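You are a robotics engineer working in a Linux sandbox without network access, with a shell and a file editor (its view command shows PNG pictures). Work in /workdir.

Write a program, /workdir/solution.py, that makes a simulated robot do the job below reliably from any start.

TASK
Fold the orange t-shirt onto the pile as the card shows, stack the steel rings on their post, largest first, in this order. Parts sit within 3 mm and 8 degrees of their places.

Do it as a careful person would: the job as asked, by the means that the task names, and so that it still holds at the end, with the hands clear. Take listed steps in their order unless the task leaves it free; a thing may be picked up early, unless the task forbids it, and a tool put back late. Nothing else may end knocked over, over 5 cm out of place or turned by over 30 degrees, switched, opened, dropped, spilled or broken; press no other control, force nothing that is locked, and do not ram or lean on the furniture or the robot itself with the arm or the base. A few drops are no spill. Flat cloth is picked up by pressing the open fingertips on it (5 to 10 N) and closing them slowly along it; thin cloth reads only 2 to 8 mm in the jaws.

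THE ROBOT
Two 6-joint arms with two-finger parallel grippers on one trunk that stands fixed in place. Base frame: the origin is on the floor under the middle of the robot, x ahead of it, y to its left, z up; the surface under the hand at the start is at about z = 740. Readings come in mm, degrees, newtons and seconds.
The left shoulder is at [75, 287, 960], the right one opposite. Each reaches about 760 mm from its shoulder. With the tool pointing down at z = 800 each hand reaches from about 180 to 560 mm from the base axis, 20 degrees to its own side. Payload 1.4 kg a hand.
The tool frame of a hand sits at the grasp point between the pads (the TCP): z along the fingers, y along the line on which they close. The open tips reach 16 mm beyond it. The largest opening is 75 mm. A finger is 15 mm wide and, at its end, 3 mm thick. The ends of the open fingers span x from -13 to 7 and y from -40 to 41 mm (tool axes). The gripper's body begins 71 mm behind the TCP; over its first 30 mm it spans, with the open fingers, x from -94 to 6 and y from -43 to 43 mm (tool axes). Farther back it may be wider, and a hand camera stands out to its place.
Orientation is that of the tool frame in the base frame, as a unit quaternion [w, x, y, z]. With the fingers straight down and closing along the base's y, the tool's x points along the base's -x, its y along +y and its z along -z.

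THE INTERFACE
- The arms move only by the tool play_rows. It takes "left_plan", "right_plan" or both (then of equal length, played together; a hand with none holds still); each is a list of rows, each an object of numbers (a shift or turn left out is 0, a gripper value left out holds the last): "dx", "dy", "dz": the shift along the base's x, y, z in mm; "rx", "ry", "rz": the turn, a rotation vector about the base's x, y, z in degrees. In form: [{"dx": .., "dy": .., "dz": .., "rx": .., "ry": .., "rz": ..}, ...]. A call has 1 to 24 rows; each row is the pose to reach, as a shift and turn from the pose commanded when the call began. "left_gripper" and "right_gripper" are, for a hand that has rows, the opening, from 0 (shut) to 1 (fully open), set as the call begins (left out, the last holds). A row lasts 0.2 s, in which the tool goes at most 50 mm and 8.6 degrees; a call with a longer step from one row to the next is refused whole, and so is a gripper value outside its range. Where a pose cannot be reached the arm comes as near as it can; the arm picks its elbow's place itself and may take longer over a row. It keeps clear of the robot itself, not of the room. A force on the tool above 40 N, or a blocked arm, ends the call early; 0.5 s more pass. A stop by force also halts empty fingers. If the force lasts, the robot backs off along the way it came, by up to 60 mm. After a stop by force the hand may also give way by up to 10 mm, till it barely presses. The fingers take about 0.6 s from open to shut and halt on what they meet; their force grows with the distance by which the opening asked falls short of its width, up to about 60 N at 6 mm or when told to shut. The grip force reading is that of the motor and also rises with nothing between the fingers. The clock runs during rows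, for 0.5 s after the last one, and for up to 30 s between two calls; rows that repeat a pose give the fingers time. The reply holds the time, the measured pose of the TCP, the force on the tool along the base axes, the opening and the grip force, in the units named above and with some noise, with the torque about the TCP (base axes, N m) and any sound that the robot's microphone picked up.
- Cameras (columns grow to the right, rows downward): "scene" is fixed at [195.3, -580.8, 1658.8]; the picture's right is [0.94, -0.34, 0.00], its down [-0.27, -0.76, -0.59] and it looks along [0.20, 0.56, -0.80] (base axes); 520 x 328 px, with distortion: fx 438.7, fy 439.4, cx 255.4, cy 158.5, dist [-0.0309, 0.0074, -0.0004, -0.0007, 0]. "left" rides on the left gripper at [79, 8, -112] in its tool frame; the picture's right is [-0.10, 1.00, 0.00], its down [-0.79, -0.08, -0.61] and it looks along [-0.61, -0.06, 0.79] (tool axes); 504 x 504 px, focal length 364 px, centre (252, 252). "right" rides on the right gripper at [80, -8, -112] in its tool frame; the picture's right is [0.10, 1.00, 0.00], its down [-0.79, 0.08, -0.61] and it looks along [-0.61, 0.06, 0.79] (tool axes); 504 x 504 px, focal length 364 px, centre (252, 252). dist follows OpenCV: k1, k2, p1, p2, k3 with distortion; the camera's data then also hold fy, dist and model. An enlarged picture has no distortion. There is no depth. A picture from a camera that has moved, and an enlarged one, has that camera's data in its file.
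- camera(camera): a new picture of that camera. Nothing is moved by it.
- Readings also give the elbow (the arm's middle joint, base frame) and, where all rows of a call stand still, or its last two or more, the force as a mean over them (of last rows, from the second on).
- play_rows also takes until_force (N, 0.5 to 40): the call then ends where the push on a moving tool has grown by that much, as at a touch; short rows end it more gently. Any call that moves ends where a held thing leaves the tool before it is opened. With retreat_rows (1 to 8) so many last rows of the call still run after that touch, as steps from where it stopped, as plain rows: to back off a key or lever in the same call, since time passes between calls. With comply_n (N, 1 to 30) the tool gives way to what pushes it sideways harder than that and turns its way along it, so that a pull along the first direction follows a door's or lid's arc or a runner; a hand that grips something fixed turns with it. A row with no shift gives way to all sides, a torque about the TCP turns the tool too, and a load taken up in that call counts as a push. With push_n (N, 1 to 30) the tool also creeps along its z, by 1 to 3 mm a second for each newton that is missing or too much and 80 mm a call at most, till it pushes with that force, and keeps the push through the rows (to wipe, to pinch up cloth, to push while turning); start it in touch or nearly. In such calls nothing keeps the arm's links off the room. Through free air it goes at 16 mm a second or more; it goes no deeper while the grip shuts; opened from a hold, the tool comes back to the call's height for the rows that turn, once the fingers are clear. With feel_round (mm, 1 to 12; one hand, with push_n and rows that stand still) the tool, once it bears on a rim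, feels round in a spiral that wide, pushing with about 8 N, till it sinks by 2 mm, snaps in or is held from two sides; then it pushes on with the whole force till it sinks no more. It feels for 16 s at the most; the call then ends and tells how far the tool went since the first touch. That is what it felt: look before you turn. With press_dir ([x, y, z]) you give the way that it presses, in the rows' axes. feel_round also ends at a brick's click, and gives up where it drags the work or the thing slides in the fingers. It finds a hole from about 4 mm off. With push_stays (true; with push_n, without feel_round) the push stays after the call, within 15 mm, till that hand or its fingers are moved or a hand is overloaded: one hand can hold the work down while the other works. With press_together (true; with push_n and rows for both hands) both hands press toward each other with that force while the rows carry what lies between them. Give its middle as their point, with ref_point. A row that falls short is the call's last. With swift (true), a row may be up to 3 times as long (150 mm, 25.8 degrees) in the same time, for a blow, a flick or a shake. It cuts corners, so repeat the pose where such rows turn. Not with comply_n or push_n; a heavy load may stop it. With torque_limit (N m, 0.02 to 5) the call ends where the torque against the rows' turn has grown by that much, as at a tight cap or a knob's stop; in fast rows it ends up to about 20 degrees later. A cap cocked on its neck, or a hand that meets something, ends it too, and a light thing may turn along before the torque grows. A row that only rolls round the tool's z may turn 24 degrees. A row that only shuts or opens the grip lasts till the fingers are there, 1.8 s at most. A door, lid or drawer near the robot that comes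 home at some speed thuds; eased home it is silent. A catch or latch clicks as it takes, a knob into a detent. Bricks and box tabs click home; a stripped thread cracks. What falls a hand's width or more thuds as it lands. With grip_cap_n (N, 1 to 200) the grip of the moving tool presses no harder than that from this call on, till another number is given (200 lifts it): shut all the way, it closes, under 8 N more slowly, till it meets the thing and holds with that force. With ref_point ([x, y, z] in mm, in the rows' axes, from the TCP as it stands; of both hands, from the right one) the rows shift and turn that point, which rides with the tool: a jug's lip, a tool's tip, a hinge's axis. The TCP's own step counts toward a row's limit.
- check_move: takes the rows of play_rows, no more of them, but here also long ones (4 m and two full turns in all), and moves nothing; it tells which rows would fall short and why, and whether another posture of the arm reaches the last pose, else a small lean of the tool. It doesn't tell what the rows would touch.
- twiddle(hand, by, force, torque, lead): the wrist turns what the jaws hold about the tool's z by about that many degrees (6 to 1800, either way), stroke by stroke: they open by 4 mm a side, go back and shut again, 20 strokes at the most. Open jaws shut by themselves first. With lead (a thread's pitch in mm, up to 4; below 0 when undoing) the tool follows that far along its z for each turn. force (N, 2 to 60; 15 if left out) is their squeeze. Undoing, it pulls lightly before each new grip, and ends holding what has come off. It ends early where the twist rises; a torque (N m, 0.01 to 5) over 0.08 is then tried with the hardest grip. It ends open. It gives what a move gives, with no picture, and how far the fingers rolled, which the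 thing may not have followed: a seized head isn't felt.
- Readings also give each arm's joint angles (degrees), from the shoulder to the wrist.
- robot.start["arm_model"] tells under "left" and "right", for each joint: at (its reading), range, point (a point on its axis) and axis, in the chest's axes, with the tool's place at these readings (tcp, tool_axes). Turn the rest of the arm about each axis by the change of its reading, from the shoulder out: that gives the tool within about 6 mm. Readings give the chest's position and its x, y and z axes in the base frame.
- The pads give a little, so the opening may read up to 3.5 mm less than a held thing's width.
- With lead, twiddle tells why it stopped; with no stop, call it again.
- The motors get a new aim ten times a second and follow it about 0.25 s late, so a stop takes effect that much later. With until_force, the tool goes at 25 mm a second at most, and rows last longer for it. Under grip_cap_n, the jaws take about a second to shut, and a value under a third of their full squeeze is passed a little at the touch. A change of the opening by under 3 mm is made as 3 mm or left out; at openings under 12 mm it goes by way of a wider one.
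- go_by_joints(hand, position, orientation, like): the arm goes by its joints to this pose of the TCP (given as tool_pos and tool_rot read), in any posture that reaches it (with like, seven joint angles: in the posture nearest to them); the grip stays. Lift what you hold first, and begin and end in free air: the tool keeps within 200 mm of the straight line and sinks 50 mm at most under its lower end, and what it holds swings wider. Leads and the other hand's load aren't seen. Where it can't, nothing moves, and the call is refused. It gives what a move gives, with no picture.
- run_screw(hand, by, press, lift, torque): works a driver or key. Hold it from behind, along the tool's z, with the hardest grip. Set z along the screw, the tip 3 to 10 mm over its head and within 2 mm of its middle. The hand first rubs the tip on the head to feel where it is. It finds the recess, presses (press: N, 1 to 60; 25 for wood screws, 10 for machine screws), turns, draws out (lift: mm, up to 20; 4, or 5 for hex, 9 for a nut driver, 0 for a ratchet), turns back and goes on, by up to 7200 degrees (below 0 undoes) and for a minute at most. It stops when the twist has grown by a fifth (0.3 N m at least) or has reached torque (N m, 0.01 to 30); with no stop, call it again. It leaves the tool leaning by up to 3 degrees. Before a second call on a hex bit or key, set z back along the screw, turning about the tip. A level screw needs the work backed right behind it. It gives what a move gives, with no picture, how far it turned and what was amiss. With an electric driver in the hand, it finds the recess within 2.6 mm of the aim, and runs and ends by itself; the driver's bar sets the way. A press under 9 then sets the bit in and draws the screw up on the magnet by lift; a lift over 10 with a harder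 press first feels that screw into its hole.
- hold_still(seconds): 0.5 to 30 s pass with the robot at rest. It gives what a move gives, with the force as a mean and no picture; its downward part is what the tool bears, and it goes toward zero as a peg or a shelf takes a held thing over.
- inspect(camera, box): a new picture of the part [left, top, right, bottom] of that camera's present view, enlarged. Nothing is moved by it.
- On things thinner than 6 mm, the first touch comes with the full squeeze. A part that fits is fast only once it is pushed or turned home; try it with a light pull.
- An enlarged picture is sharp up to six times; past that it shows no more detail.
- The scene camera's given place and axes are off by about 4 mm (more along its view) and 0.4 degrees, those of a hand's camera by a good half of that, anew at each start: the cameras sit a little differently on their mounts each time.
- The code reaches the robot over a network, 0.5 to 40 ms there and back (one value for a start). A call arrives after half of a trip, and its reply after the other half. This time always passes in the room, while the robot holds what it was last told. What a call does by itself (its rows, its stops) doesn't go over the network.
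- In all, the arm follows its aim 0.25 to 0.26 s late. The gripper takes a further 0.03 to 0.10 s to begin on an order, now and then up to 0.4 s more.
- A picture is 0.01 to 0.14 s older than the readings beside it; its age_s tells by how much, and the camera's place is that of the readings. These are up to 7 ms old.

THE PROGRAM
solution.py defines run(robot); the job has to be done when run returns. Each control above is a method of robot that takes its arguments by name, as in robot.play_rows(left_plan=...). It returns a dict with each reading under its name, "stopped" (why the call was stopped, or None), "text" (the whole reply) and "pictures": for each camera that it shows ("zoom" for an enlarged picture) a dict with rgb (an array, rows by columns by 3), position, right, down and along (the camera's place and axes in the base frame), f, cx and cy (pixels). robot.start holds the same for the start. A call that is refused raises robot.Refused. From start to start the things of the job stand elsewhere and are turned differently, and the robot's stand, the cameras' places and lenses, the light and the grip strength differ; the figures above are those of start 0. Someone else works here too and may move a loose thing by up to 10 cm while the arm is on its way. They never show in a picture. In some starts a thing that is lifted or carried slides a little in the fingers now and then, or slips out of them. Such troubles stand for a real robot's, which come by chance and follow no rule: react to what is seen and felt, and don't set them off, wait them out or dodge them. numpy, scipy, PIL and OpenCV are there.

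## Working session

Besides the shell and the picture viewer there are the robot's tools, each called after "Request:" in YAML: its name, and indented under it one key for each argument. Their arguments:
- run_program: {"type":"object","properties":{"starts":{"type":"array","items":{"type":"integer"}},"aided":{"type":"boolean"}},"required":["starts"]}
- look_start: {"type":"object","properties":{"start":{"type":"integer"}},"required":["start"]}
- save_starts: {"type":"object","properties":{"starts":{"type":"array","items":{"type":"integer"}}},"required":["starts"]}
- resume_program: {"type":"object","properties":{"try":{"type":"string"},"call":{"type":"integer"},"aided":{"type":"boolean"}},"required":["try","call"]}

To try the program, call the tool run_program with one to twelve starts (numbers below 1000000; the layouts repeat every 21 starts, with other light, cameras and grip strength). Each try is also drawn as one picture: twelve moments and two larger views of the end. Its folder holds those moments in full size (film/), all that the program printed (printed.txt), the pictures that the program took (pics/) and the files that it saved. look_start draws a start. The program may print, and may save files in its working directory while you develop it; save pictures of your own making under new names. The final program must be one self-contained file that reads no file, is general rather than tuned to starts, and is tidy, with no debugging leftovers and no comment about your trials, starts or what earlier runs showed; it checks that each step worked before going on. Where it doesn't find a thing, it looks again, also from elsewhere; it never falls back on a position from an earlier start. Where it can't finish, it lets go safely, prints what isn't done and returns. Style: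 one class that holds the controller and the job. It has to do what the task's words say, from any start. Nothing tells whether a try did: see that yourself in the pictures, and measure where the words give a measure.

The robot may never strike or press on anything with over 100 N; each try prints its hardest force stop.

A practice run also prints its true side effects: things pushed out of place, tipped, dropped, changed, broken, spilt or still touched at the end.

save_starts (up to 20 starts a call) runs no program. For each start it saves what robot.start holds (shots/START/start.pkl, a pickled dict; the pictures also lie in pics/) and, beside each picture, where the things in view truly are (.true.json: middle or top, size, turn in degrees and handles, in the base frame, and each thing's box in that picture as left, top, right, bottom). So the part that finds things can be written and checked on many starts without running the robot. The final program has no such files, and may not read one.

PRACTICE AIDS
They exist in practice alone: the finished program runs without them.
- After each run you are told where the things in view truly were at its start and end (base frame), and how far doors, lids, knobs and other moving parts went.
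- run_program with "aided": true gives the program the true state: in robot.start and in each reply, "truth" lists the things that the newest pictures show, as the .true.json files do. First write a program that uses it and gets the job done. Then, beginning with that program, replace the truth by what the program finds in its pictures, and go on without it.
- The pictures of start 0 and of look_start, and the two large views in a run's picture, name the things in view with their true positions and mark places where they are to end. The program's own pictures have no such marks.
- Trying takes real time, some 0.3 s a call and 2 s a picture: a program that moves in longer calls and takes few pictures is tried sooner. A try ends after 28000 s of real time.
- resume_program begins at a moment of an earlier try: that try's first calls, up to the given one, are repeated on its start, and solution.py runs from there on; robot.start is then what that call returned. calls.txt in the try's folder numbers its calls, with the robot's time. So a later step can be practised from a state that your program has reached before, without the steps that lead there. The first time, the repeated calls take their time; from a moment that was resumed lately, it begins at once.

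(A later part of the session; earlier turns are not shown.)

View /workdir/pics/m.png

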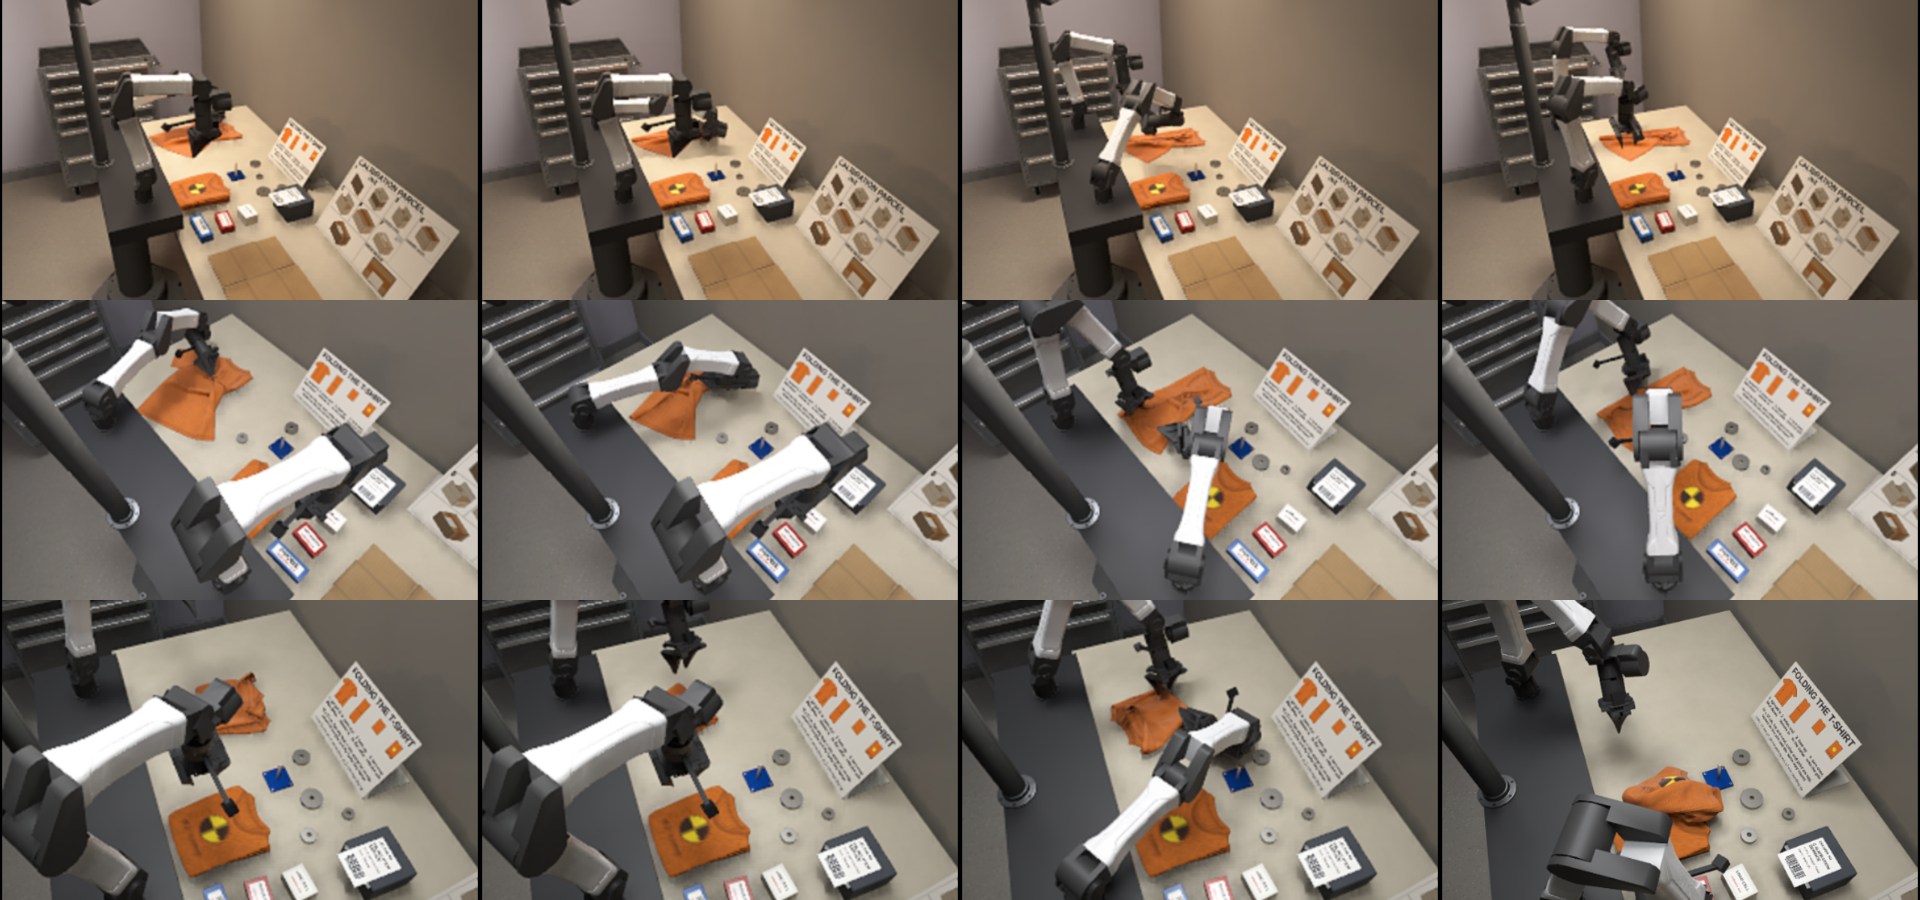

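```bash
cd /workdir; ls; ls runs | tail -30; cat src/00_head.py src/10_motion.py
```

```text
__pycache__
an1.py
an2.py
an3.py
an4.py
an5.py
an6.py
an7.py
an8.py
an9.py
cal_l.pkl
dev
fake.py
grid.py
ik1.py
ik2.py
mk.sh
mont.py
pics
reach.py
reach2.py
runs
shots
solution.py
src
start0
tab.py
widths.py
008_start30
008_start51
008_start72
008_start9
008_start93
009_start9
010_start110
010_start132
010_start154
010_start176
010_start200
010_start21
010_start222
010_start245
010_start43
010_start66
010_start88
010_start9
011_start0
011_start116
011_start133
011_start163
011_start187
011_start191
011_start214
011_start249
011_start30
011_start47
011_start76
011_start98
"""Folds the t-shirt onto the pile, then stacks the rings on their post."""
import cv2
import numpy as np
from scipy.optimize import least_squares
from scipy.spatial.transform import Rotation

HANDS = ('left', 'right')
JOINTS = [0, 1, 3, 4, 5, 6]
ROW = ('dx', 'dy', 'dz', 'rx', 'ry', 'rz')
TABLE = 740.0
OPEN = 75.0
TIP = np.array([-3.0, 0.0, 16.0])
UP = np.array([0.0, 0.0, 1.0])
EVEN = (1.0, 1.0, 2.0)
LEVEL = (2.5, 0.6, 2.0)


def vec(*values):
    return np.array(values, float)


def unit(v):
    return np.asarray(v, float) / np.linalg.norm(v)


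def turn(degrees):
    """Rotation matrix of a rotation vector given in degrees."""
    return cv2.Rodrigues(np.radians(np.asarray(degrees, float)))[0]


def turn_of(matrix):
    return np.degrees(Rotation.from_matrix(matrix).as_rotvec())


def attitude(yaw, tilt=0.0, pitch=0.0):
    """Tool pointing down, pitched about its closing line, tilted along it, then yawed."""
    return turn([0, 0, yaw]) @ turn([tilt, 0, 0]) @ turn([0, -pitch, 0]) @ np.diag([-1.0, 1, -1])


def heading(v):
    return np.degrees(np.arctan2(v[1], v[0]))


class Job:
    def __init__(self, robot):
        self.robot = robot
        self.state = dict(robot.start)
        chest = vec(*robot.start['chest position'])
        self.arms = {}
        for hand in HANDS:
            m = robot.start['arm_model'][hand]
            self.arms[hand] = dict(
                at=np.array(m['at'])[JOINTS], range=np.array(m['range'], float)[JOINTS],
                points=np.array(m['point'])[JOINTS] + chest,
                axes=np.array([unit(m['axis'][i]) for i in JOINTS]), tcp=m['tcp'] + chest,
                rot=Rotation.from_matrix(np.array(m['tool_axes']).T).as_matrix())
        self.sent = {hand: self.joints(hand) for hand in HANDS}
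        self.goal = {hand: self.joints(hand) for hand in HANDS}

    # ------------------------------------------------------------------ arms

    def call(self, name, **arguments):
        reply = getattr(self.robot, name)(**arguments)
        self.state.update(reply)
        return reply

    def joints(self, hand):
        return np.array(self.state[hand + '_joint angles'], float)[JOINTS]

    def opening(self, hand):
        return self.state[hand + '_opening']

    def chain(self, hand, q):
        """TCP, tool axes, and a point on and the direction of every joint axis."""
        arm = self.arms[hand]
        rot, shift, points, axes = np.eye(3), np.zeros(3), [], []
        for point, axis, angle in zip(arm['points'], arm['axes'], q - arm['at']):
            points.append(rot @ point + shift)
            axes.append(rot @ axis)
            step = turn(axis * angle)
            shift = shift + rot @ (point - step @ point)
            rot = rot @ step
        return rot @ arm['tcp'] + shift, rot @ arm['rot'], np.array(points), np.array(axes)

    def pose(self, hand, q=None, point=TIP):
        tcp, rot = self.chain(hand, self.joints(hand) if q is None else q)[:2]
        return tcp + rot @ point, rot

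    def solve(self, hand, place, rot, q, point=TIP, give=EVEN):
        """Joints that put a point of the tool at a place, as nearly in the attitude as they can.

        give weighs a miss about the tool's x, y and z."""
        low, high = (self.arms[hand]['range'] + [3, -3]).T
        low[2], low[4], high[4] = 22, 18, 162
        q = np.clip(q, low, high)
        weight = 12 * np.array(give)[:, None] * rot.T
        for _ in range(60):
            tcp, now, points, axes = self.chain(hand, q)
            at = tcp + now @ point
            miss = np.r_[place - at, weight @ cv2.Rodrigues(rot @ now.T)[0].ravel()]
            jac = np.vstack([np.cross(axes, at - points).T, weight @ axes.T])
            free = np.ones(6, bool)
            for _ in range(3):
                j = jac * free
                step = np.degrees(np.linalg.solve(j.T @ j + 4 * np.eye(6), j.T @ miss))
                stuck = ((q <= low) & (step < 0)) | ((q >= high) & (step > 0))
                if not stuck.any():
                    break
                free &= ~stuck
            size = np.abs(step).max()
            q = np.clip(q + step * min(1, 12 / max(size, 1e-9)), low, high)
            if size < 0.03:
                break
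        return q

    def reach(self, hand, place, rot, point=TIP, give=EVEN):
        """Joints for a pose, sought from the arm's plain posture."""
        bearing = heading(place - self.arms[hand]['points'][0])
        roll = (heading(rot[:, 1]) - 90 - bearing + 180) % 360 - 180
        seed = vec(-bearing, 30, 85, 60, 90, np.clip(roll, -110, 110))
        return self.solve(hand, place, rot, seed, point, give)

    def aim(self, hand, point=TIP):
        return self.pose(hand, self.goal[hand], point)

    @staticmethod
    def friction(q):
        """How far each joint's command must lead for it to move down, and up."""
        lift = max(q[1], -10)
        return (-vec(0.3, 0.65 + 0.03 * lift, 1.2, 1.1, 1.0, 1.2),
                vec(0.3, 1.05 + 0.011 * lift, 1.0, 1.2, 1.0, 1.2))

    def shift(self, hand, start, end):
        """The row that takes the tool from one set of joints to another."""
        (a, ra), (b, rb) = self.chain(hand, start)[:2], self.chain(hand, end)[:2]
        return np.r_[b - a, turn_of(rb @ ra.T)]

    def send(self, rows, width=None, **options):
        """Plays joint commands, a list for each hand. False if the call was stopped."""
        fine, last = {hand: [] for hand in rows}, dict(self.sent)
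        for step in zip(*rows.values()):
            moves = [self.shift(hand, last[hand], q) for hand, q in zip(rows, step)]
            n = int(np.ceil(max(max(np.linalg.norm(m[:3]) / 45, np.linalg.norm(m[3:]) / 8, 1)
                                for m in moves)))
            for hand, q in zip(rows, step):
                fine[hand] += [last[hand] + (q - last[hand]) * k / n for k in range(1, n + 1)]
                last[hand] = q
        if width is not None:
            options.update({hand + '_gripper': float(np.clip(width / OPEN, 0, 1)) for hand in rows})
        while any(fine.values()):
            for hand in rows:
                part, fine[hand] = fine[hand][:24], fine[hand][24:]
                options[hand + '_plan'] = [
                    dict(zip(ROW, map(float, self.shift(hand, self.sent[hand], q)))) for q in part]
                self.sent[hand] = part[-1]
            reply = self.call('play_rows', **options)
            if reply['stopped']:
                for hand in rows:
                    self.sent[hand] = self.goal[hand] = self.joints(hand)
                return False
        return True

    def resync(self, hand):
        """In free air, a command further from the joints than friction explains was cut short."""
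        q = self.joints(hand)
        low, high = self.friction(q)
        lead = self.sent[hand] - q
        if ((lead < low - 1.2) | (lead > high + 1.2)).any():
            self.sent[hand] = q + np.clip(lead, 0.5 * low, 0.5 * high)

    def drive(self, goals, width=None, hold=0, **options):
        """Moves through joint goals, leading each joint by its friction."""
        rows = {}
        for hand, way in goals.items():
            q = self.joints(hand)
            lead, rows[hand] = self.sent[hand] - q, []
            low, high = (self.arms[hand]['range'] + [0.3, -0.3]).T
            for goal in way:
                lead = np.clip(lead + 8 * (goal - q), *self.friction(goal))
                rows[hand].append(np.clip(goal + lead, low, high))
                q = goal
            rows[hand] += rows[hand][-1:] * hold
            self.goal[hand] = way[-1]
        return self.send(rows, width, **options)

    def follow(self, paths, width=None, hold=0, point=TIP, give=EVEN, **options):
        """Takes a point of each tool through its list of poses, one to a row."""
        goals = {}
        for hand, poses in paths.items():
            q, goals[hand] = self.goal[hand], []
            for place, rot in poses:
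                q = self.solve(hand, place, rot, q, point, give)
                goals[hand].append(q)
        return self.drive(goals, width, hold, **options)

    def move(self, targets, width=None, pace=45, point=TIP, **options):
        """Straight to a pose for each hand; an attitude of None keeps the present one."""
        ends = {}
        for hand, (place, rot) in targets.items():
            start, now = self.aim(hand, point)
            ends[hand] = start, now, place - start, turn_of((now if rot is None else rot) @ now.T)
        n = int(np.ceil(max(max(np.linalg.norm(way) / pace, np.linalg.norm(swing) / 7.5, 1)
                            for _, _, way, swing in ends.values())))
        paths = {hand: [(start + way * k / n, turn(swing * k / n) @ now) for k in range(1, n + 1)]
                 for hand, (start, now, way, swing) in ends.items()}
        return self.follow(paths, width, point=point, **options)

    def move_by(self, hands, way, width=None, **options):
        return self.move({hand: (self.aim(hand)[0] + way, None) for hand in hands}, width, **options)

    def travel(self, targets, width=None, hold=0, point=TIP, give=EVEN):
        """Goes through free air by the joints, never sinking below the lower end of the way."""
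        ends = {hand: (self.goal[hand], self.reach(hand, place, rot, point, give))
                for hand, (place, rot) in targets.items()}
        n = int(np.ceil(max(max(np.linalg.norm(self.shift(hand, a, b)[:3]) / 40,
                                np.abs(b - a).max() / 7, 1) for hand, (a, b) in ends.items())))
        goals = {hand: [] for hand in ends}
        for hand, (start, end) in ends.items():
            low, high = self.pose(hand, start)[0][2], self.pose(hand, end)[0][2]
            for k in range(1, n):
                q = start + (end - start) * k / n
                at, now = self.pose(hand, q)
                at[2] = low + (high - low) * k / n
                goals[hand].append(self.solve(hand, at, now, q))
            goals[hand].append(end)
        done = self.drive(goals, width, hold)
        for hand in targets:
            self.resync(hand)
        return done

    def settle(self, hands, within=1.5, tries=3):
        """Corrects what the soft joints have left of the last move."""
        for _ in range(tries):
            rows = {}
            for hand in hands:
                q, goal = self.joints(hand), self.goal[hand]
                miss = self.shift(hand, q, goal)
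                if max(np.linalg.norm(miss[:3]), 1.2 * np.linalg.norm(miss[3:])) < within:
                    continue
                low, high = self.friction(q)
                lead = self.sent[hand] - q
                lead = np.where(goal > q, np.maximum(lead, 0.8 * high), np.minimum(lead, 0.8 * low))
                off = np.abs(goal - q) > vec(0.08, 0.12, 0.12, 0.15, 0.15, 0.3)
                rows[hand] = [np.where(off, goal + lead, self.sent[hand])]
            if not rows:
                break
            self.send(rows)

    def grip(self, hands, width, rows=1, **options):
        return self.send({hand: [self.sent[hand]] * rows for hand in hands}, width, **options)
```

```bash
cd /workdir; cat dev/base.py dev/vis.py dev/x.py
```

```text
# ---------------------------------------------------------------- dev
import os,sys,time,pickle
np.set_printoptions(precision=1, suppress=True, linewidth=170)
A=vec; rv=turn
def quiet(): sys.stdout=open('log.txt','w',buffering=1)
def startno(): return int(os.getcwd().split('start')[1].split('_')[0])
def save(name,rgb): cv2.imwrite(name,np.ascontiguousarray(rgb[...,::-1]))
def proj(pic,P):
    d=np.atleast_2d(P)-pic['position']
    z=d@pic['along']; x=d@pic['right']/z; y=d@pic['down']/z
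    if 'dist' in pic:
        k1,k2,p1,p2,k3=pic['dist']; r2=x*x+y*y; g=1+k1*r2+k2*r2**2+k3*r2**3
        x,y=x*g+2*p1*x*y+p2*(r2+2*x*x),y*g+p1*(r2+2*y*y)+2*p2*x*y
    return np.c_[pic['f']*x+pic['cx'],pic.get('fy',pic['f'])*y+pic['cy']]
class Dev(Job):
    n=0; t0=time.time()
    def call(s,name,**a):
        r=Job.call(s,name,**a); s.n+=1
        if r.get('stopped'): print('STOP',s.n,r['stopped'])
        ex={k:v for k,v in r.items() if not k.startswith(('left_','right_','chest')) and k not in('clock','stopped','text','pictures','truth','arm_model')}
        if ex: print('NOTE',s.n,str(ex)[:300])
        return r
    def cam(s,c): return s.call('camera',camera=c)['pictures'][c]
    def zoom(s,box,c='scene'): return s.call('inspect',camera=c,box=[int(b) for b in box])['pictures']['zoom']
    def tcp(s,h): return np.array(s.state[h+'_tool_pos'],float)
    def truth(s,name):
        for t in s.state.get('truth',[]):
            if t['name']==name: return t
    def log(s,tag,h='left'):
        st=s.state; p,R=s.pose(h); g,G=s.pose(h,s.goal[h])
        print(f"[{s.n}] {tag} t={st['clock']} rt={time.time()-s.t0:.0f} tip={p} err={p-g} {turn_of(R@G.T)} z={R[:,2].round(2).tolist()} F={st[h+'_force']} o={st[h+'_opening']}",flush=True)
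    def check(s,name):
        d={k:v for k,v in s.__dict__.items() if k!='robot'}; d['state']={k:v for k,v in s.state.items() if k!='pictures'}
        pickle.dump(d,open(f'ck_{name}.pkl','wb')); print('CHECK',name,s.n)
    @classmethod
    def resume(c,robot,path):
        s=c.__new__(c); s.__dict__.update(pickle.load(open(path,'rb'))); s.robot=robot; s.state.update(robot.start); return s
from scipy.optimize import least_squares
import pickle
HALF=np.array([[0,0],[0,166.5],[265,166.5],[249,205],[343,257],[411,144],[438,68],[450,54],[440,36],[435,18],[434,0]],float)
OUT=np.vstack([HALF,(HALF*[1,-1])[-2:0:-1]])
def sd(P,Q):
    a=Q; b=np.roll(Q,-1,0); e=b-a
    d=P[:,None]-a; t=np.clip((d*e).sum(-1)/(e*e).sum(-1),0,1); r=d-t[...,None]*e
    D=np.linalg.norm(r,axis=-1); i=D.argmin(1); k=np.arange(len(P))
    return D[k,i]*np.sign(e[i,0]*r[k,i,1]-e[i,1]*r[k,i,0])
def edge(rgb):
    f=cv2.GaussianBlur(rgb.astype(np.float32),(0,0),.8); r,g,b=f.transpose(2,0,1)
    s=(r-b)/(r+10); m=(s>.42)&(r>70)&(g<.72*r)
    tab=(s<.3)&(f.min(2)>75)
    m=cv2.morphologyEx(m.astype(np.uint8),cv2.MORPH_OPEN,np.ones((3,3)))
    e=(m>0)&(cv2.erode(m,np.array([[0,1,0],[1,1,1],[0,1,0]],np.uint8))==0)&(cv2.dilate(cv2.erode(tab.astype(np.uint8),np.ones((3,3))),np.ones((11,11)))>0)
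    e[:3]=e[-3:]=0;e[:,:3]=e[:,-3:]=0
    y,x=np.nonzero(e); return np.c_[x,y]+.5
def back(pic,uv,z):
    M=np.c_[pic['right'],pic['down'],pic['along']]; c=pic['position']
    d=np.c_[(uv[:,0]-pic['cx'])/pic['f'],(uv[:,1]-pic['cy'])/pic['f'],np.ones(len(uv))]@M.T
    return c+d*((z-c[2])/d[:,2])[:,None]
def fixed(pic,tcp,x):
    R=rv(x[3:]); return dict(pic,position=tcp+x[:3]+R@(pic['position']-tcp),right=R@pic['right'],down=R@pic['down'],along=R@pic['along'])
def calib(pic,tcp,fr):
    o,u,v=fr; uv=edge(pic['rgb']); P=back(pic,uv,743.5)-o
    uv=uv[(np.abs(sd(np.c_[P@u,P@v],OUT))<70)&((P@v>-215)|(P@u>230))]; uv=uv[np.linspace(0,len(uv)-1,300).astype(int)]
    def f(x):
        P=back(fixed(pic,tcp,x),uv,743.5)-o
        return np.r_[sd(np.c_[P@u,P@v],OUT),x[:3]/3,x[3:]/3]
    r=least_squares(f,np.zeros(6),loss='soft_l1',f_scale=5); r=least_squares(f,r.x,loss='cauchy',f_scale=1.5)
    print('calib',r.x,np.median(np.abs(r.fun)).round(2)); return r.x
def frame(t):
    C=np.array(t['own_corners']); o=(C[0]+C[1])/2; u=unit((np.array(t['neck'])-o)*[1,1,0]); o[2]=0; return o,u,A(-u[1],u[0],0)
def rect(pic,fr,z=745,res=1,ur=(-30,480),vr=(-200,200)):
    o,u,v=fr
    U,V=np.meshgrid(np.arange(ur[1],ur[0],-res),np.arange(vr[1],vr[0],-res),indexing='ij')
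    P=o+U[...,None]*u+V[...,None]*v; P[...,2]=z
    m=proj(pic,P.reshape(-1,3)).reshape(*U.shape,2).astype(np.float32)-.5
    return cv2.remap(pic['rgb'],m[...,0],m[...,1],cv2.INTER_CUBIC)
H='left'; L=('left',); RR=('right',); Z3=np.zeros(3)
class X(Dev):
    def W(s,u,v,z): o,U,V=s.fr; return o+u*U+v*V+A(0,0,z)
    def uv(s,p): o,U,V=s.fr; return A((p-o)@U,(p-o)@V)
    def shirt(s): return s.truth('orange t-shirt')
    def overview(s,name):
        if s.ov is None: s.fr0=s.fr; s.ovp=A(s.W(225,0,0)[0]-50,s.W(225,0,0)[1]+25,1045)
        R=rv([0,-10,0])@attitude(90,0,-20)
        s.travel({H:(s.ovp,R)},0,hold=1,point=Z3); s.settle(L,2,2); pic=s.cam(H)
        if s.ov is None: s.ov=calib(pic,s.tcp(H),s.fr)
        im=rect(fixed(pic,s.tcp(H),s.ov),s.fr,z=748); raw=im.copy()
        for v in (-90,90): im[::4,200-v]=(0,0,255)
        for u in (0,225,450): im[480-u,::4]=(0,0,255)
        t=s.shirt(); cv2.putText(im,f"top {t['top_z']-740:.0f}",(5,500),0,.9,(0,0,255),2)
        save(name+'.png',im)
        print(name,[(*s.uv(c).astype(int).tolist(),int(c[2]-740)) for c in np.array(t['own_corners']+[t['neck']])],'top',t['top_z']-740)
        f=cv2.GaussianBlur(raw.astype(np.float32),(0,0),1); m=((f[...,0]-f[...,2])/(f[...,0]+10)>.42)&(f[...,0]>60)
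        m=cv2.morphologyEx(m.astype(np.uint8),cv2.MORPH_OPEN,np.ones((7,7)))
        y,x=np.nonzero(m); return np.c_[480-y,200-x].astype(float)
    def reframe(s):
        t=s.shirt(); Q=np.array([t['own_corners'][1],t['own_corners'][2],t['neck']])[:,:2]; P=A((0,166.5),(346,252),(434,0))
        p,q=(P-P.mean(0))@[1,1j],(Q-Q.mean(0))@[1,1j]; r=(q*p.conj()).sum(); r/=abs(r); o=Q.mean(0)@[1,1j]-r*(P.mean(0)@[1,1j])
        s.fr=A(o.real,o.imag,0),A(r.real,r.imag,0),A(-r.imag,r.real,0)
    def peek(s,name,c='right'):
        pic=s.cam(c); save(name+'.png',pic['rgb'])
    def edge_off(s,h,mid,n,half=45,z=743):
        pic=s.cam(h); P=back(pic,edge(pic['rgb']),z)-mid; d=P@n; a=P@A(-n[1],n[0],0)
        k=(np.abs(d)<22)&(np.abs(a)<half); r=float(np.median(d[k])) if k.sum()>20 else 0.
        print('edge',k.sum(),round(r,1)); return r
    def flap(s,sg,f=.5,w=40,rim=4,hk=.5,du=0,bulge=0,e=91,t1=35,zr=13,sweep=0,sz=13,st=None,ro=25,tag=''):
        U,V=s.fr[1:]; yaw=heading(U); az0=29
        def att(k): return rv(U*sg*t1*k)@attitude(yaw+sg*az0*(1-2*k))
        n=sg*V*.875-U*.484; c=A(249,205)+f*A(94,52); u,g=c-(w+rim)*A(-.484,.875)
        tip=s.W(u,sg*g,741)+n*w/2; R=att(0)
        s.travel({H:(tip+70*UP,R)},w,give=LEVEL); s.move({H:(tip+25*UP,R)},pace=20,hold=1,give=LEVEL); s.settle(L,2,1)
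        d=s.edge_off(H,s.W(296,sg*231,0),n); tip=tip+d*n
        s.move({H:(tip-9*UP,R)},pace=8,hold=1,give=LEVEL); s.log('press')
        s.follow({H:[(tip-9*UP-n*w/2*k/3,R) for k in (1,2,3,3)]},0,give=LEVEL); s.log('shut')
        u1,g1=u+du,2*e-g+3; r=(g-g1)/2; N=max(10,int(r/7)); pa=[]
        for k in range(1,N+1):
            a=np.pi*k/N; q=(1-np.cos(a))/2
            pa.append((s.W(u+(u1-u)*q-bulge*np.sin(a)**2,sg*(g+(g1-g)*q),742+(zr-2)*q+hk*r*np.sin(a))+d*n*(1-q),att(k/N)))
        s.follow({H:pa}); s.log('laid')
        s.grip(L,ro); p=s.aim(H)[0]; m=-(sg*V*.875+U*.484)
        if sweep:
            R=att(1) if st is None else rv(U*sg*(st-t1))@att(1); p[2]=740+sz
            s.move({H:(p+m*15,R)},pace=12); s.move({H:(p+m*sweep,R)},pace=14)
        else: s.move_by(L,m*25+6*UP,pace=15)
        s.move_by(L,m*15+55*UP,pace=25)
```

```bash
cd /workdir; cat dev/y.py dev/e8.py; cat fake.py; cat ik1.py; cat grid.py; cat tab.py
```

```text
BOTH=('left','right'); SG={'left':1,'right':-1}
BASE=(A(0,0,0),A(1,0,0),A(0,1,0))
def dirs(yaw): R=rv([0,0,yaw]); return R[:,0],R[:,1]
def quad(P,yaw0=0):
    (cx,cy),(a,b),th=cv2.minAreaRect(P.astype(np.float32)); th=(th-yaw0+45)%90-45+yaw0
    U,V=[d[:2] for d in dirs(th)]; Q=np.c_[P@U,P@V]; lo,hi=Q.min(0),Q.max(0); m=(lo+hi)/2; Q-=m; h=(hi-lo)/2; ln={}
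    for ax in (0,1):
        for sg in (-1,1):
            k=(sg*Q[:,ax]>h[ax]-45)&(np.abs(Q[:,1-ax])<h[1-ax]-32); t,d=Q[k,1-ax],Q[k,ax]
            ln[ax,sg]=least_squares(lambda x:x[0]+x[1]*t/100-d,[sg*h[ax],0],loss='soft_l1',f_scale=2).x if k.sum()>15 else A(sg*h[ax],0)
    cu,cv=(ln[0,1][0]+ln[0,-1][0])/2,(ln[1,1][0]+ln[1,-1][0])/2
    c=(m[0]+cu)*U+(m[1]+cv)*V
    r=dict(c=A(*c,0),yaw=th+np.degrees((ln[1,1][1]+ln[1,-1][1])/200),L=ln[0,1][0]-ln[0,-1][0],W=ln[1,1][0]-ln[1,-1][0],taper=ln[1,1][1]-ln[1,-1][1],near=th-np.degrees(ln[0,-1][1]/100),far=th-np.degrees(ln[0,1][1]/100),full=2*h)
    print('quad',{k:np.round(v,1).tolist() for k,v in r.items()}); return r
class Y(X):
    def overview(s,name,z=748):
        if s.ov is None: s.ovp=A(375,(s.W(225,0,0)[1]+270)/2,1045)
        R=rv([0,-10,0])@attitude(90,0,-30)
        s.travel({H:(s.ovp,R)},0,hold=1,point=Z3); s.settle(L,2,2); pic=s.cam(H)
        if s.ov is None: s.ov=calib(pic,s.tcp(H),s.fr)
        pic=fixed(pic,s.tcp(H),s.ov); im=rect(pic,BASE,z=z,ur=(150,710),vr=(40,440))
        t=s.shirt(); cv2.putText(im,f"top {t['top_z']-740:.0f}",(5,550),0,.9,(0,0,255),2); save(name+'.png',im)
        print(name,np.array(t['own_corners']+[t['neck']]).astype(int).tolist(),'top',t['top_z']-740)
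        P=back(pic,edge(pic['rgb']),z)[:,:2]; return P[(P[:,1]>40)&(P[:,0]>140)&(P[:,0]<720)]
    def two(s,h,yaw,t=0,p=22): return rv([0,0,yaw])@rv([0,t,0])@attitude(-90*SG[h],0,p)
    def pair(s,c,yaw,half,t=0,p=22):
        V=dirs(yaw)[1]; return {h:(c+SG[h]*half*V,s.two(h,yaw,t,p)) for h in BOTH}
    def path(s,poses,width=None,**o): return s.follow({h:[p[h] for p in poses] for h in BOTH},width,**o)
    def logs(s,tag): s.log(tag); s.log(tag,'right')
    def park(s): s.travel({'right':(A(270,-150,950),s.two('right',0))})
    def shove(s,c,way,spin,z=745,axis=0):
        b=heading(c-A(60,300,0)); y0=axis if axis is not None else b-spin/2
        s.travel({H:(c+830*UP,attitude(y0))},75); s.move({H:(c+z*UP,None)},pace=15,hold=1); s.log('on')
        for i,(p,a) in enumerate(zip(way,spin*np.ones(len(way)))):
            pa=[]; p0,R0=s.aim(H); left=spin if i==0 else 0; n=int(max(abs(left)/7,np.linalg.norm(p[:2]-p0[:2])/14,1))+1
            s.follow({H:[(p0+(p+z*UP-p0)*k/n,rv([0,0,left*k/n])@R0) for k in range(1,n+1)]}); s.log('shoved')
        s.move_by(L,80*UP,pace=25)
    def pinch2(s,c,yaw,half,w,z,t=0,p=22,keep=0):
        U=dirs(yaw)[0]; up=s.pair(c+830*UP,yaw,half,t,p)
        s.travel({H:up[H]},w); s.travel({'right':up['right']},w)
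        s.move(s.pair(c+782*UP,yaw,half,t,p),pace=20,hold=1,give=LEVEL); s.settle(BOTH,2,1); s.logs('hover')
        s.move(s.pair(c+z*UP,yaw,half,t,p),pace=9,hold=1,give=LEVEL); s.logs('press')
        s.path([s.pair(c+z*UP+U*keep*w/2*k/3,yaw,half,t,p) for k in (1,2,3,3)],0,give=LEVEL); s.logs('shut')
        return c+U*keep*w/2
    def hem2(s,q,w=36,half=66,h=220,short=25,zr=22,drag=None):
        U,V=dirs(q['yaw']); yaw=q['yaw']; hem=q['c']-U*q['L']/2; tips=q['full'][0]
        c=s.pinch2(hem+U*(3+w/2),yaw,half,w,735)
        n0=A(*s.shirt()['neck'])
        s.path([s.pair(c+U*10*k/9+(741+h*k/9)*UP,yaw,half) for k in range(1,10)]); s.logs('up')
        save('h0.png',s.zoom((0,0,520,328))['rgb']); n1=A(*s.shirt()['neck']); print('drag',n1-n0)
        end=(n1-c)@U+16-short-(3+w/2)*0-20; Lh=(tips-short)/2-(3+w/2)-4; sp=end-Lh
        pa=[s.pair(c+U*(10+(sp-10)*k/4)+(741+h+(Lh-15-h)*k/4)*UP,yaw,half) for k in (1,2,3,4)]
        pa+=[s.pair(c+U*(sp+Lh*np.sin(a))+(740+zr+(Lh-14-zr)*np.cos(a)**1.3)*UP,yaw,half) for a in np.linspace(0,1.57,14)[1:]]
        s.path(pa); s.logs('laid')
        s.grip(BOTH,50); s.move_by(BOTH,U*15+15*UP,pace=15); s.move_by(BOTH,-U*10+70*UP,pace=25); s.park()
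    def turnover(s,q,w=40,out=5,z=738,t=0,p=22,half=58,off=.2,zl=18,dn=18,tl=0,ro=70):
        yaw=q['yaw']; U,V=dirs(yaw); sp=q['c']+U*q['L']/2
        c=s.pinch2(sp+U*(out-w/2),yaw,half,w,z,t,p); pc,py=s.pile; PU=dirs(py)[0]; Lh=q['full'][0]
        s.path([s.pair(c-U*50*(k/12)**2+(745+295*k/12)*UP,yaw,half,t*(1-k/12),p+(22-p)*k/12) for k in range(1,13)]); s.logs('hang')
        far=pc+PU*114.5; c1=c-U*50
        s.path([s.pair(c1+(far-c1)*k/14+1040*UP,yaw+(py-yaw)*k/14,half) for k in range(1,15)],hold=2); s.logs('over')
        save('t0.png',s.zoom((0,0,520,328))['rgb']); print('hanging',s.shirt())
        x0,x1=22,-229+dn; top=782+Lh-12
        pa=[s.pair(far+PU*x0+(top+8)*UP,py,half)]
        pa+=[s.pair(far+PU*(x0+(x1-x0)*min(1,f+off*np.sin(np.pi*f)))+(782+zl+(top-782-zl)*(1-f))*UP,py,half,tl*f) for f in np.linspace(0,1,17)[1:]]
        s.path(pa,hold=1); s.logs('laid')
        s.grip(BOTH,ro,2); s.move_by(BOTH,25*UP,pace=12); s.move_by(BOTH,PU*20+70*UP,pace=25); s.logs('off')
        s.travel({H:(A(300,200,950),s.two(H,0))})
    def result(s,name):
        pc,py=s.pile; U,V=dirs(py)
        s.travel({'right':(A(pc[0]-25,pc[1]-70,1010),attitude(-90,0,-30))},0,hold=1,point=Z3); pic=s.cam('right')
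        t=s.shirt(); im=rect(pic,(pc,U,V),z=795,ur=(-170,170),vr=(-170,170))
        cv2.putText(im,f"top {t['top_z']-782:.0f}",(5,330),0,.8,(0,0,255),2); save(name+'.png',im)
        print(name,[(int((c-pc)@U),int((c-pc)@V),int(c[2]-782)) for c in np.array(t['own_corners']+[t['neck']])],t)
    def side(s,name):
        pc,py=s.pile
        s.travel({H:(A(pc[0]-10,pc[1]+260,850),attitude(-90,0,32))},0,hold=1,point=Z3); save(name+'.png',s.cam(H)['rgb'])
SIDE=[dict(bulge=0,e=96),dict(bulge=20,e=98),dict(bulge=20,e=98,du=8),dict(bulge=0,e=96,du=-8,hk=.4)]
HEM=[dict(),dict(w=44,half=70),dict(w=28,h=250)]
TURN=[dict(),dict(out=-4,w=36),dict(out=8,w=52,t=12,p=30),dict(z=746,off=.1),dict(out=-4,w=50,z=744,off=.28),dict(out=10,w=40,z=734,zl=28)]
def run(robot):
    quiet(); b=Y(robot); b.fr=frame(b.shirt()); b.ov=None; k=startno()//21%12
    va=dict(dict(w=32,rim=2,t1=60,hk=.45),**SIDE[k%4]); print(va,HEM[k%3],TURN[k//2])
    b.travel({'right':(A(270,-240,1010),attitude(-90,0,-30))},0,point=Z3); b.cam('right')
    t=max([t for t in b.state['truth']+robot.start['truth'] if t['name'].startswith('folded')],key=lambda t:t['centre'][2]); b.pile=(A(*t['centre'][:2],0),t['yaw']+90); print(t)
    b.travel({'right':(A(250,-330,1000),attitude(0))},0)
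    b.overview('o0'); b.flap(-1,**va); b.overview('o1'); b.reframe(); b.flap(1,**va); q=quad(b.overview('o2')); b.check('sides')
    b.park(); yc=min(180,q['c'][1]); b.shove(q['c'],[A(240+q['L']/2,yc,0)],-q['yaw'],axis=-90+q['yaw']); q=quad(b.overview('o3')); b.check('slid')
    b.hem2(q,**HEM[k%3]); q=quad(b.overview('o4',753)); b.check('hem')
    b.shove(q['c'],[A(350,230,0),A(310,180,0)],(180 if k%2 else -180)-q['yaw'],z=(745,750)[k//2%2],axis=None); q=quad(b.overview('o5',753)); b.check('spun')
    b.turnover(q,**TURN[k//2]); b.result('o6'); b.side('o7')
# kinematic stand-in, to catch coding errors before a real try
import pickle,json,glob,sys,os,importlib.util,numpy as np
n=int(sys.argv[1]); spec=importlib.util.spec_from_file_location('sol','/workdir/solution.py'); S=importlib.util.module_from_spec(spec); spec.loader.exec_module(S)
st=pickle.load(open(f'/workdir/shots/{n%21}/start.pkl','rb'))
th={}
for f in glob.glob(f'/workdir/shots/{n%21}/**/*.true.json',recursive=True):
    for t in json.load(open(f))['things']: th[(t['name'],t['centre'][2])]=t
st['truth']=list(th.values())
class R:
    start=st
    class Refused(Exception): pass
    def __init__(s): s.j=S.Job(s); s.st=dict(st); s.p={h:s.j.chain(h,s.j.joints(h))[:2] for h in S.HANDS}; s.q={h:s.j.joints(h) for h in S.HANDS}
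    def play_rows(s,**a):
        for h in S.HANDS:
            if h+'_plan' in a:
                p0,R0=s.p[h]; assert 1<=len(a[h+'_plan'])<=24
                for r in a[h+'_plan']:
                    p=p0+[r['dx'],r['dy'],r['dz']]; Rr=S.turn([r['rx'],r['ry'],r['rz']])@R0
                    assert np.linalg.norm(p-s.p[h][0])<50 and np.linalg.norm(S.turn_of(Rr@s.p[h][1].T))<8.6
                    s.p[h]=(p,Rr); s.q[h]=s.j.solve(h,p,Rr,s.q[h],np.zeros(3),(5,5,5))
                s.st[h+'_joint angles']=np.insert(s.q[h],2,0).tolist(); s.st[h+'_tool_pos']=p.tolist(); s.st['clock']=round(s.st['clock']+.5+.2*len(a[h+'_plan']),1)
        return dict(s.st,stopped=None)
    def camera(s,camera): return dict(s.st,stopped=None)
d=f'/tmp/f_start{n}'; os.makedirs(d,exist_ok=True); os.chdir(d)
if hasattr(S,'FAKE'): S.FAKE()
if len(sys.argv)>2: exec(open(sys.argv[2]).read())
S.run(R())
import pickle,numpy as np
exec(open('src/00_head.py').read()+open('src/10_motion.py').read())
np.set_printoptions(precision=0,suppress=True,linewidth=170)
class R: start=pickle.load(open('shots/0/start.pkl','rb'))
j=Job(R())
def two(h,yaw,t=0,p=22):
    sg=1 if h=='left' else -1
    return turn([0,0,yaw])@turn([0,t,0])@attitude(-90*sg,0,p)
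def show(h,P,Rm,give=EVEN):
    q=j.reach(h,vec(*P),Rm,give=give); p,r=j.pose(h,q)
    print(h,P,'err',p-P,'rot',turn_of(r@Rm.T),'z',(r[:,2]*100),'y',r[:,1]*100,'q',q)
if __name__=='__main__':
  print('hem start')
  for y in (100,150,200,250): show('right',(245,y,741),two('right',0),LEVEL)
  for y in (240,300,350): show('left',(245,y,741),two('left',0),LEVEL)
  print('hem up')
  for y in (100,150,200): show('right',(250,y,1020),two('right',0))
  for y in (240,300): show('left',(250,y,1020),two('left',0))
  print('hem end')
  for x in (450,500,550):
    for y in (100,150): 
      for t in (0,30): show('right',(x,y,765),two('right',0,t))
  for x in (450,550): show('left',(x,240,765),two('left',0,30))
  print('hang')
  for y in (-92,-170,-255):
    for x,z in ((410,1030),(330,930),(200,800)):
        show('left',(x,y+60,z),two('left',0)); show('right',(x,y-60,z),two('right',0))
import sys,glob,cv2,numpy as np,re
# grid.py runprefix names(,) cols scale
ds=sorted(glob.glob(f'runs/{sys.argv[1]}*'),key=lambda d:(d.split('_')[0],int(re.search(r'start(\d+)',d).group(1)))); ims=[]; sc=float(sys.argv[4]); cols=int(sys.argv[3])
for d in ds:
    for n in sys.argv[2].split(','):
        for f in sorted(glob.glob(f'{d}/{n}.png')):
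            im=cv2.resize(cv2.imread(f),None,fx=sc,fy=sc,interpolation=cv2.INTER_AREA)
            cv2.putText(im,d[5:].replace('start','')+' '+f.split('/')[-1][:-4],(3,14),0,.45,(0,255,0),1); ims.append(im)
H=max(i.shape[0] for i in ims); W=max(i.shape[1] for i in ims)
ims=[np.pad(i,((0,H-i.shape[0]),(0,W-i.shape[1]),(0,0))) for i in ims]
while len(ims)%cols: ims.append(ims[0]*0)
cv2.imwrite('pics/m.png',np.vstack([np.hstack(ims[i:i+cols]) for i in range(0,len(ims),cols)]))
import json,pickle,numpy as np
for s in range(20):
    T={}
    for c in ('scene','left','right'):
        for t in json.load(open(f'shots/{s}/pics/000_{c}.true.json'))['things']: T[t['name']]=t
    st=pickle.load(open(f'shots/{s}/start.pkl','rb'))
    sh=T.get('orange t-shirt'); 
    print(s,'cam',st['pictures']['scene']['position'],round(st['pictures']['scene']['f']),'L',st['left_tool_pos'],'R',st['right_tool_pos'],st['chest position'], st['arm_model']['left']['point'][0], st['arm_model']['right']['point'][0])
    print('   shirt',sh['centre'],np.array(sh['own_corners'])[:,:2].astype(int).tolist(),sh['neck'],sh['top_z'])
    p=T.get('folded orange t-shirt'); print('   pile',p and (p['centre'],p['size'],p['yaw'],p['foot_top_z']))
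    print('   ',[(n.split()[0],T[n]['centre'][:2],T[n]['size'][0]) for n in T if 'ring' in n])
    print('   ',[(n,T[n]['centre']) for n in T if 'ring' not in n and 'carton' not in n and 'shirt' not in n])
```

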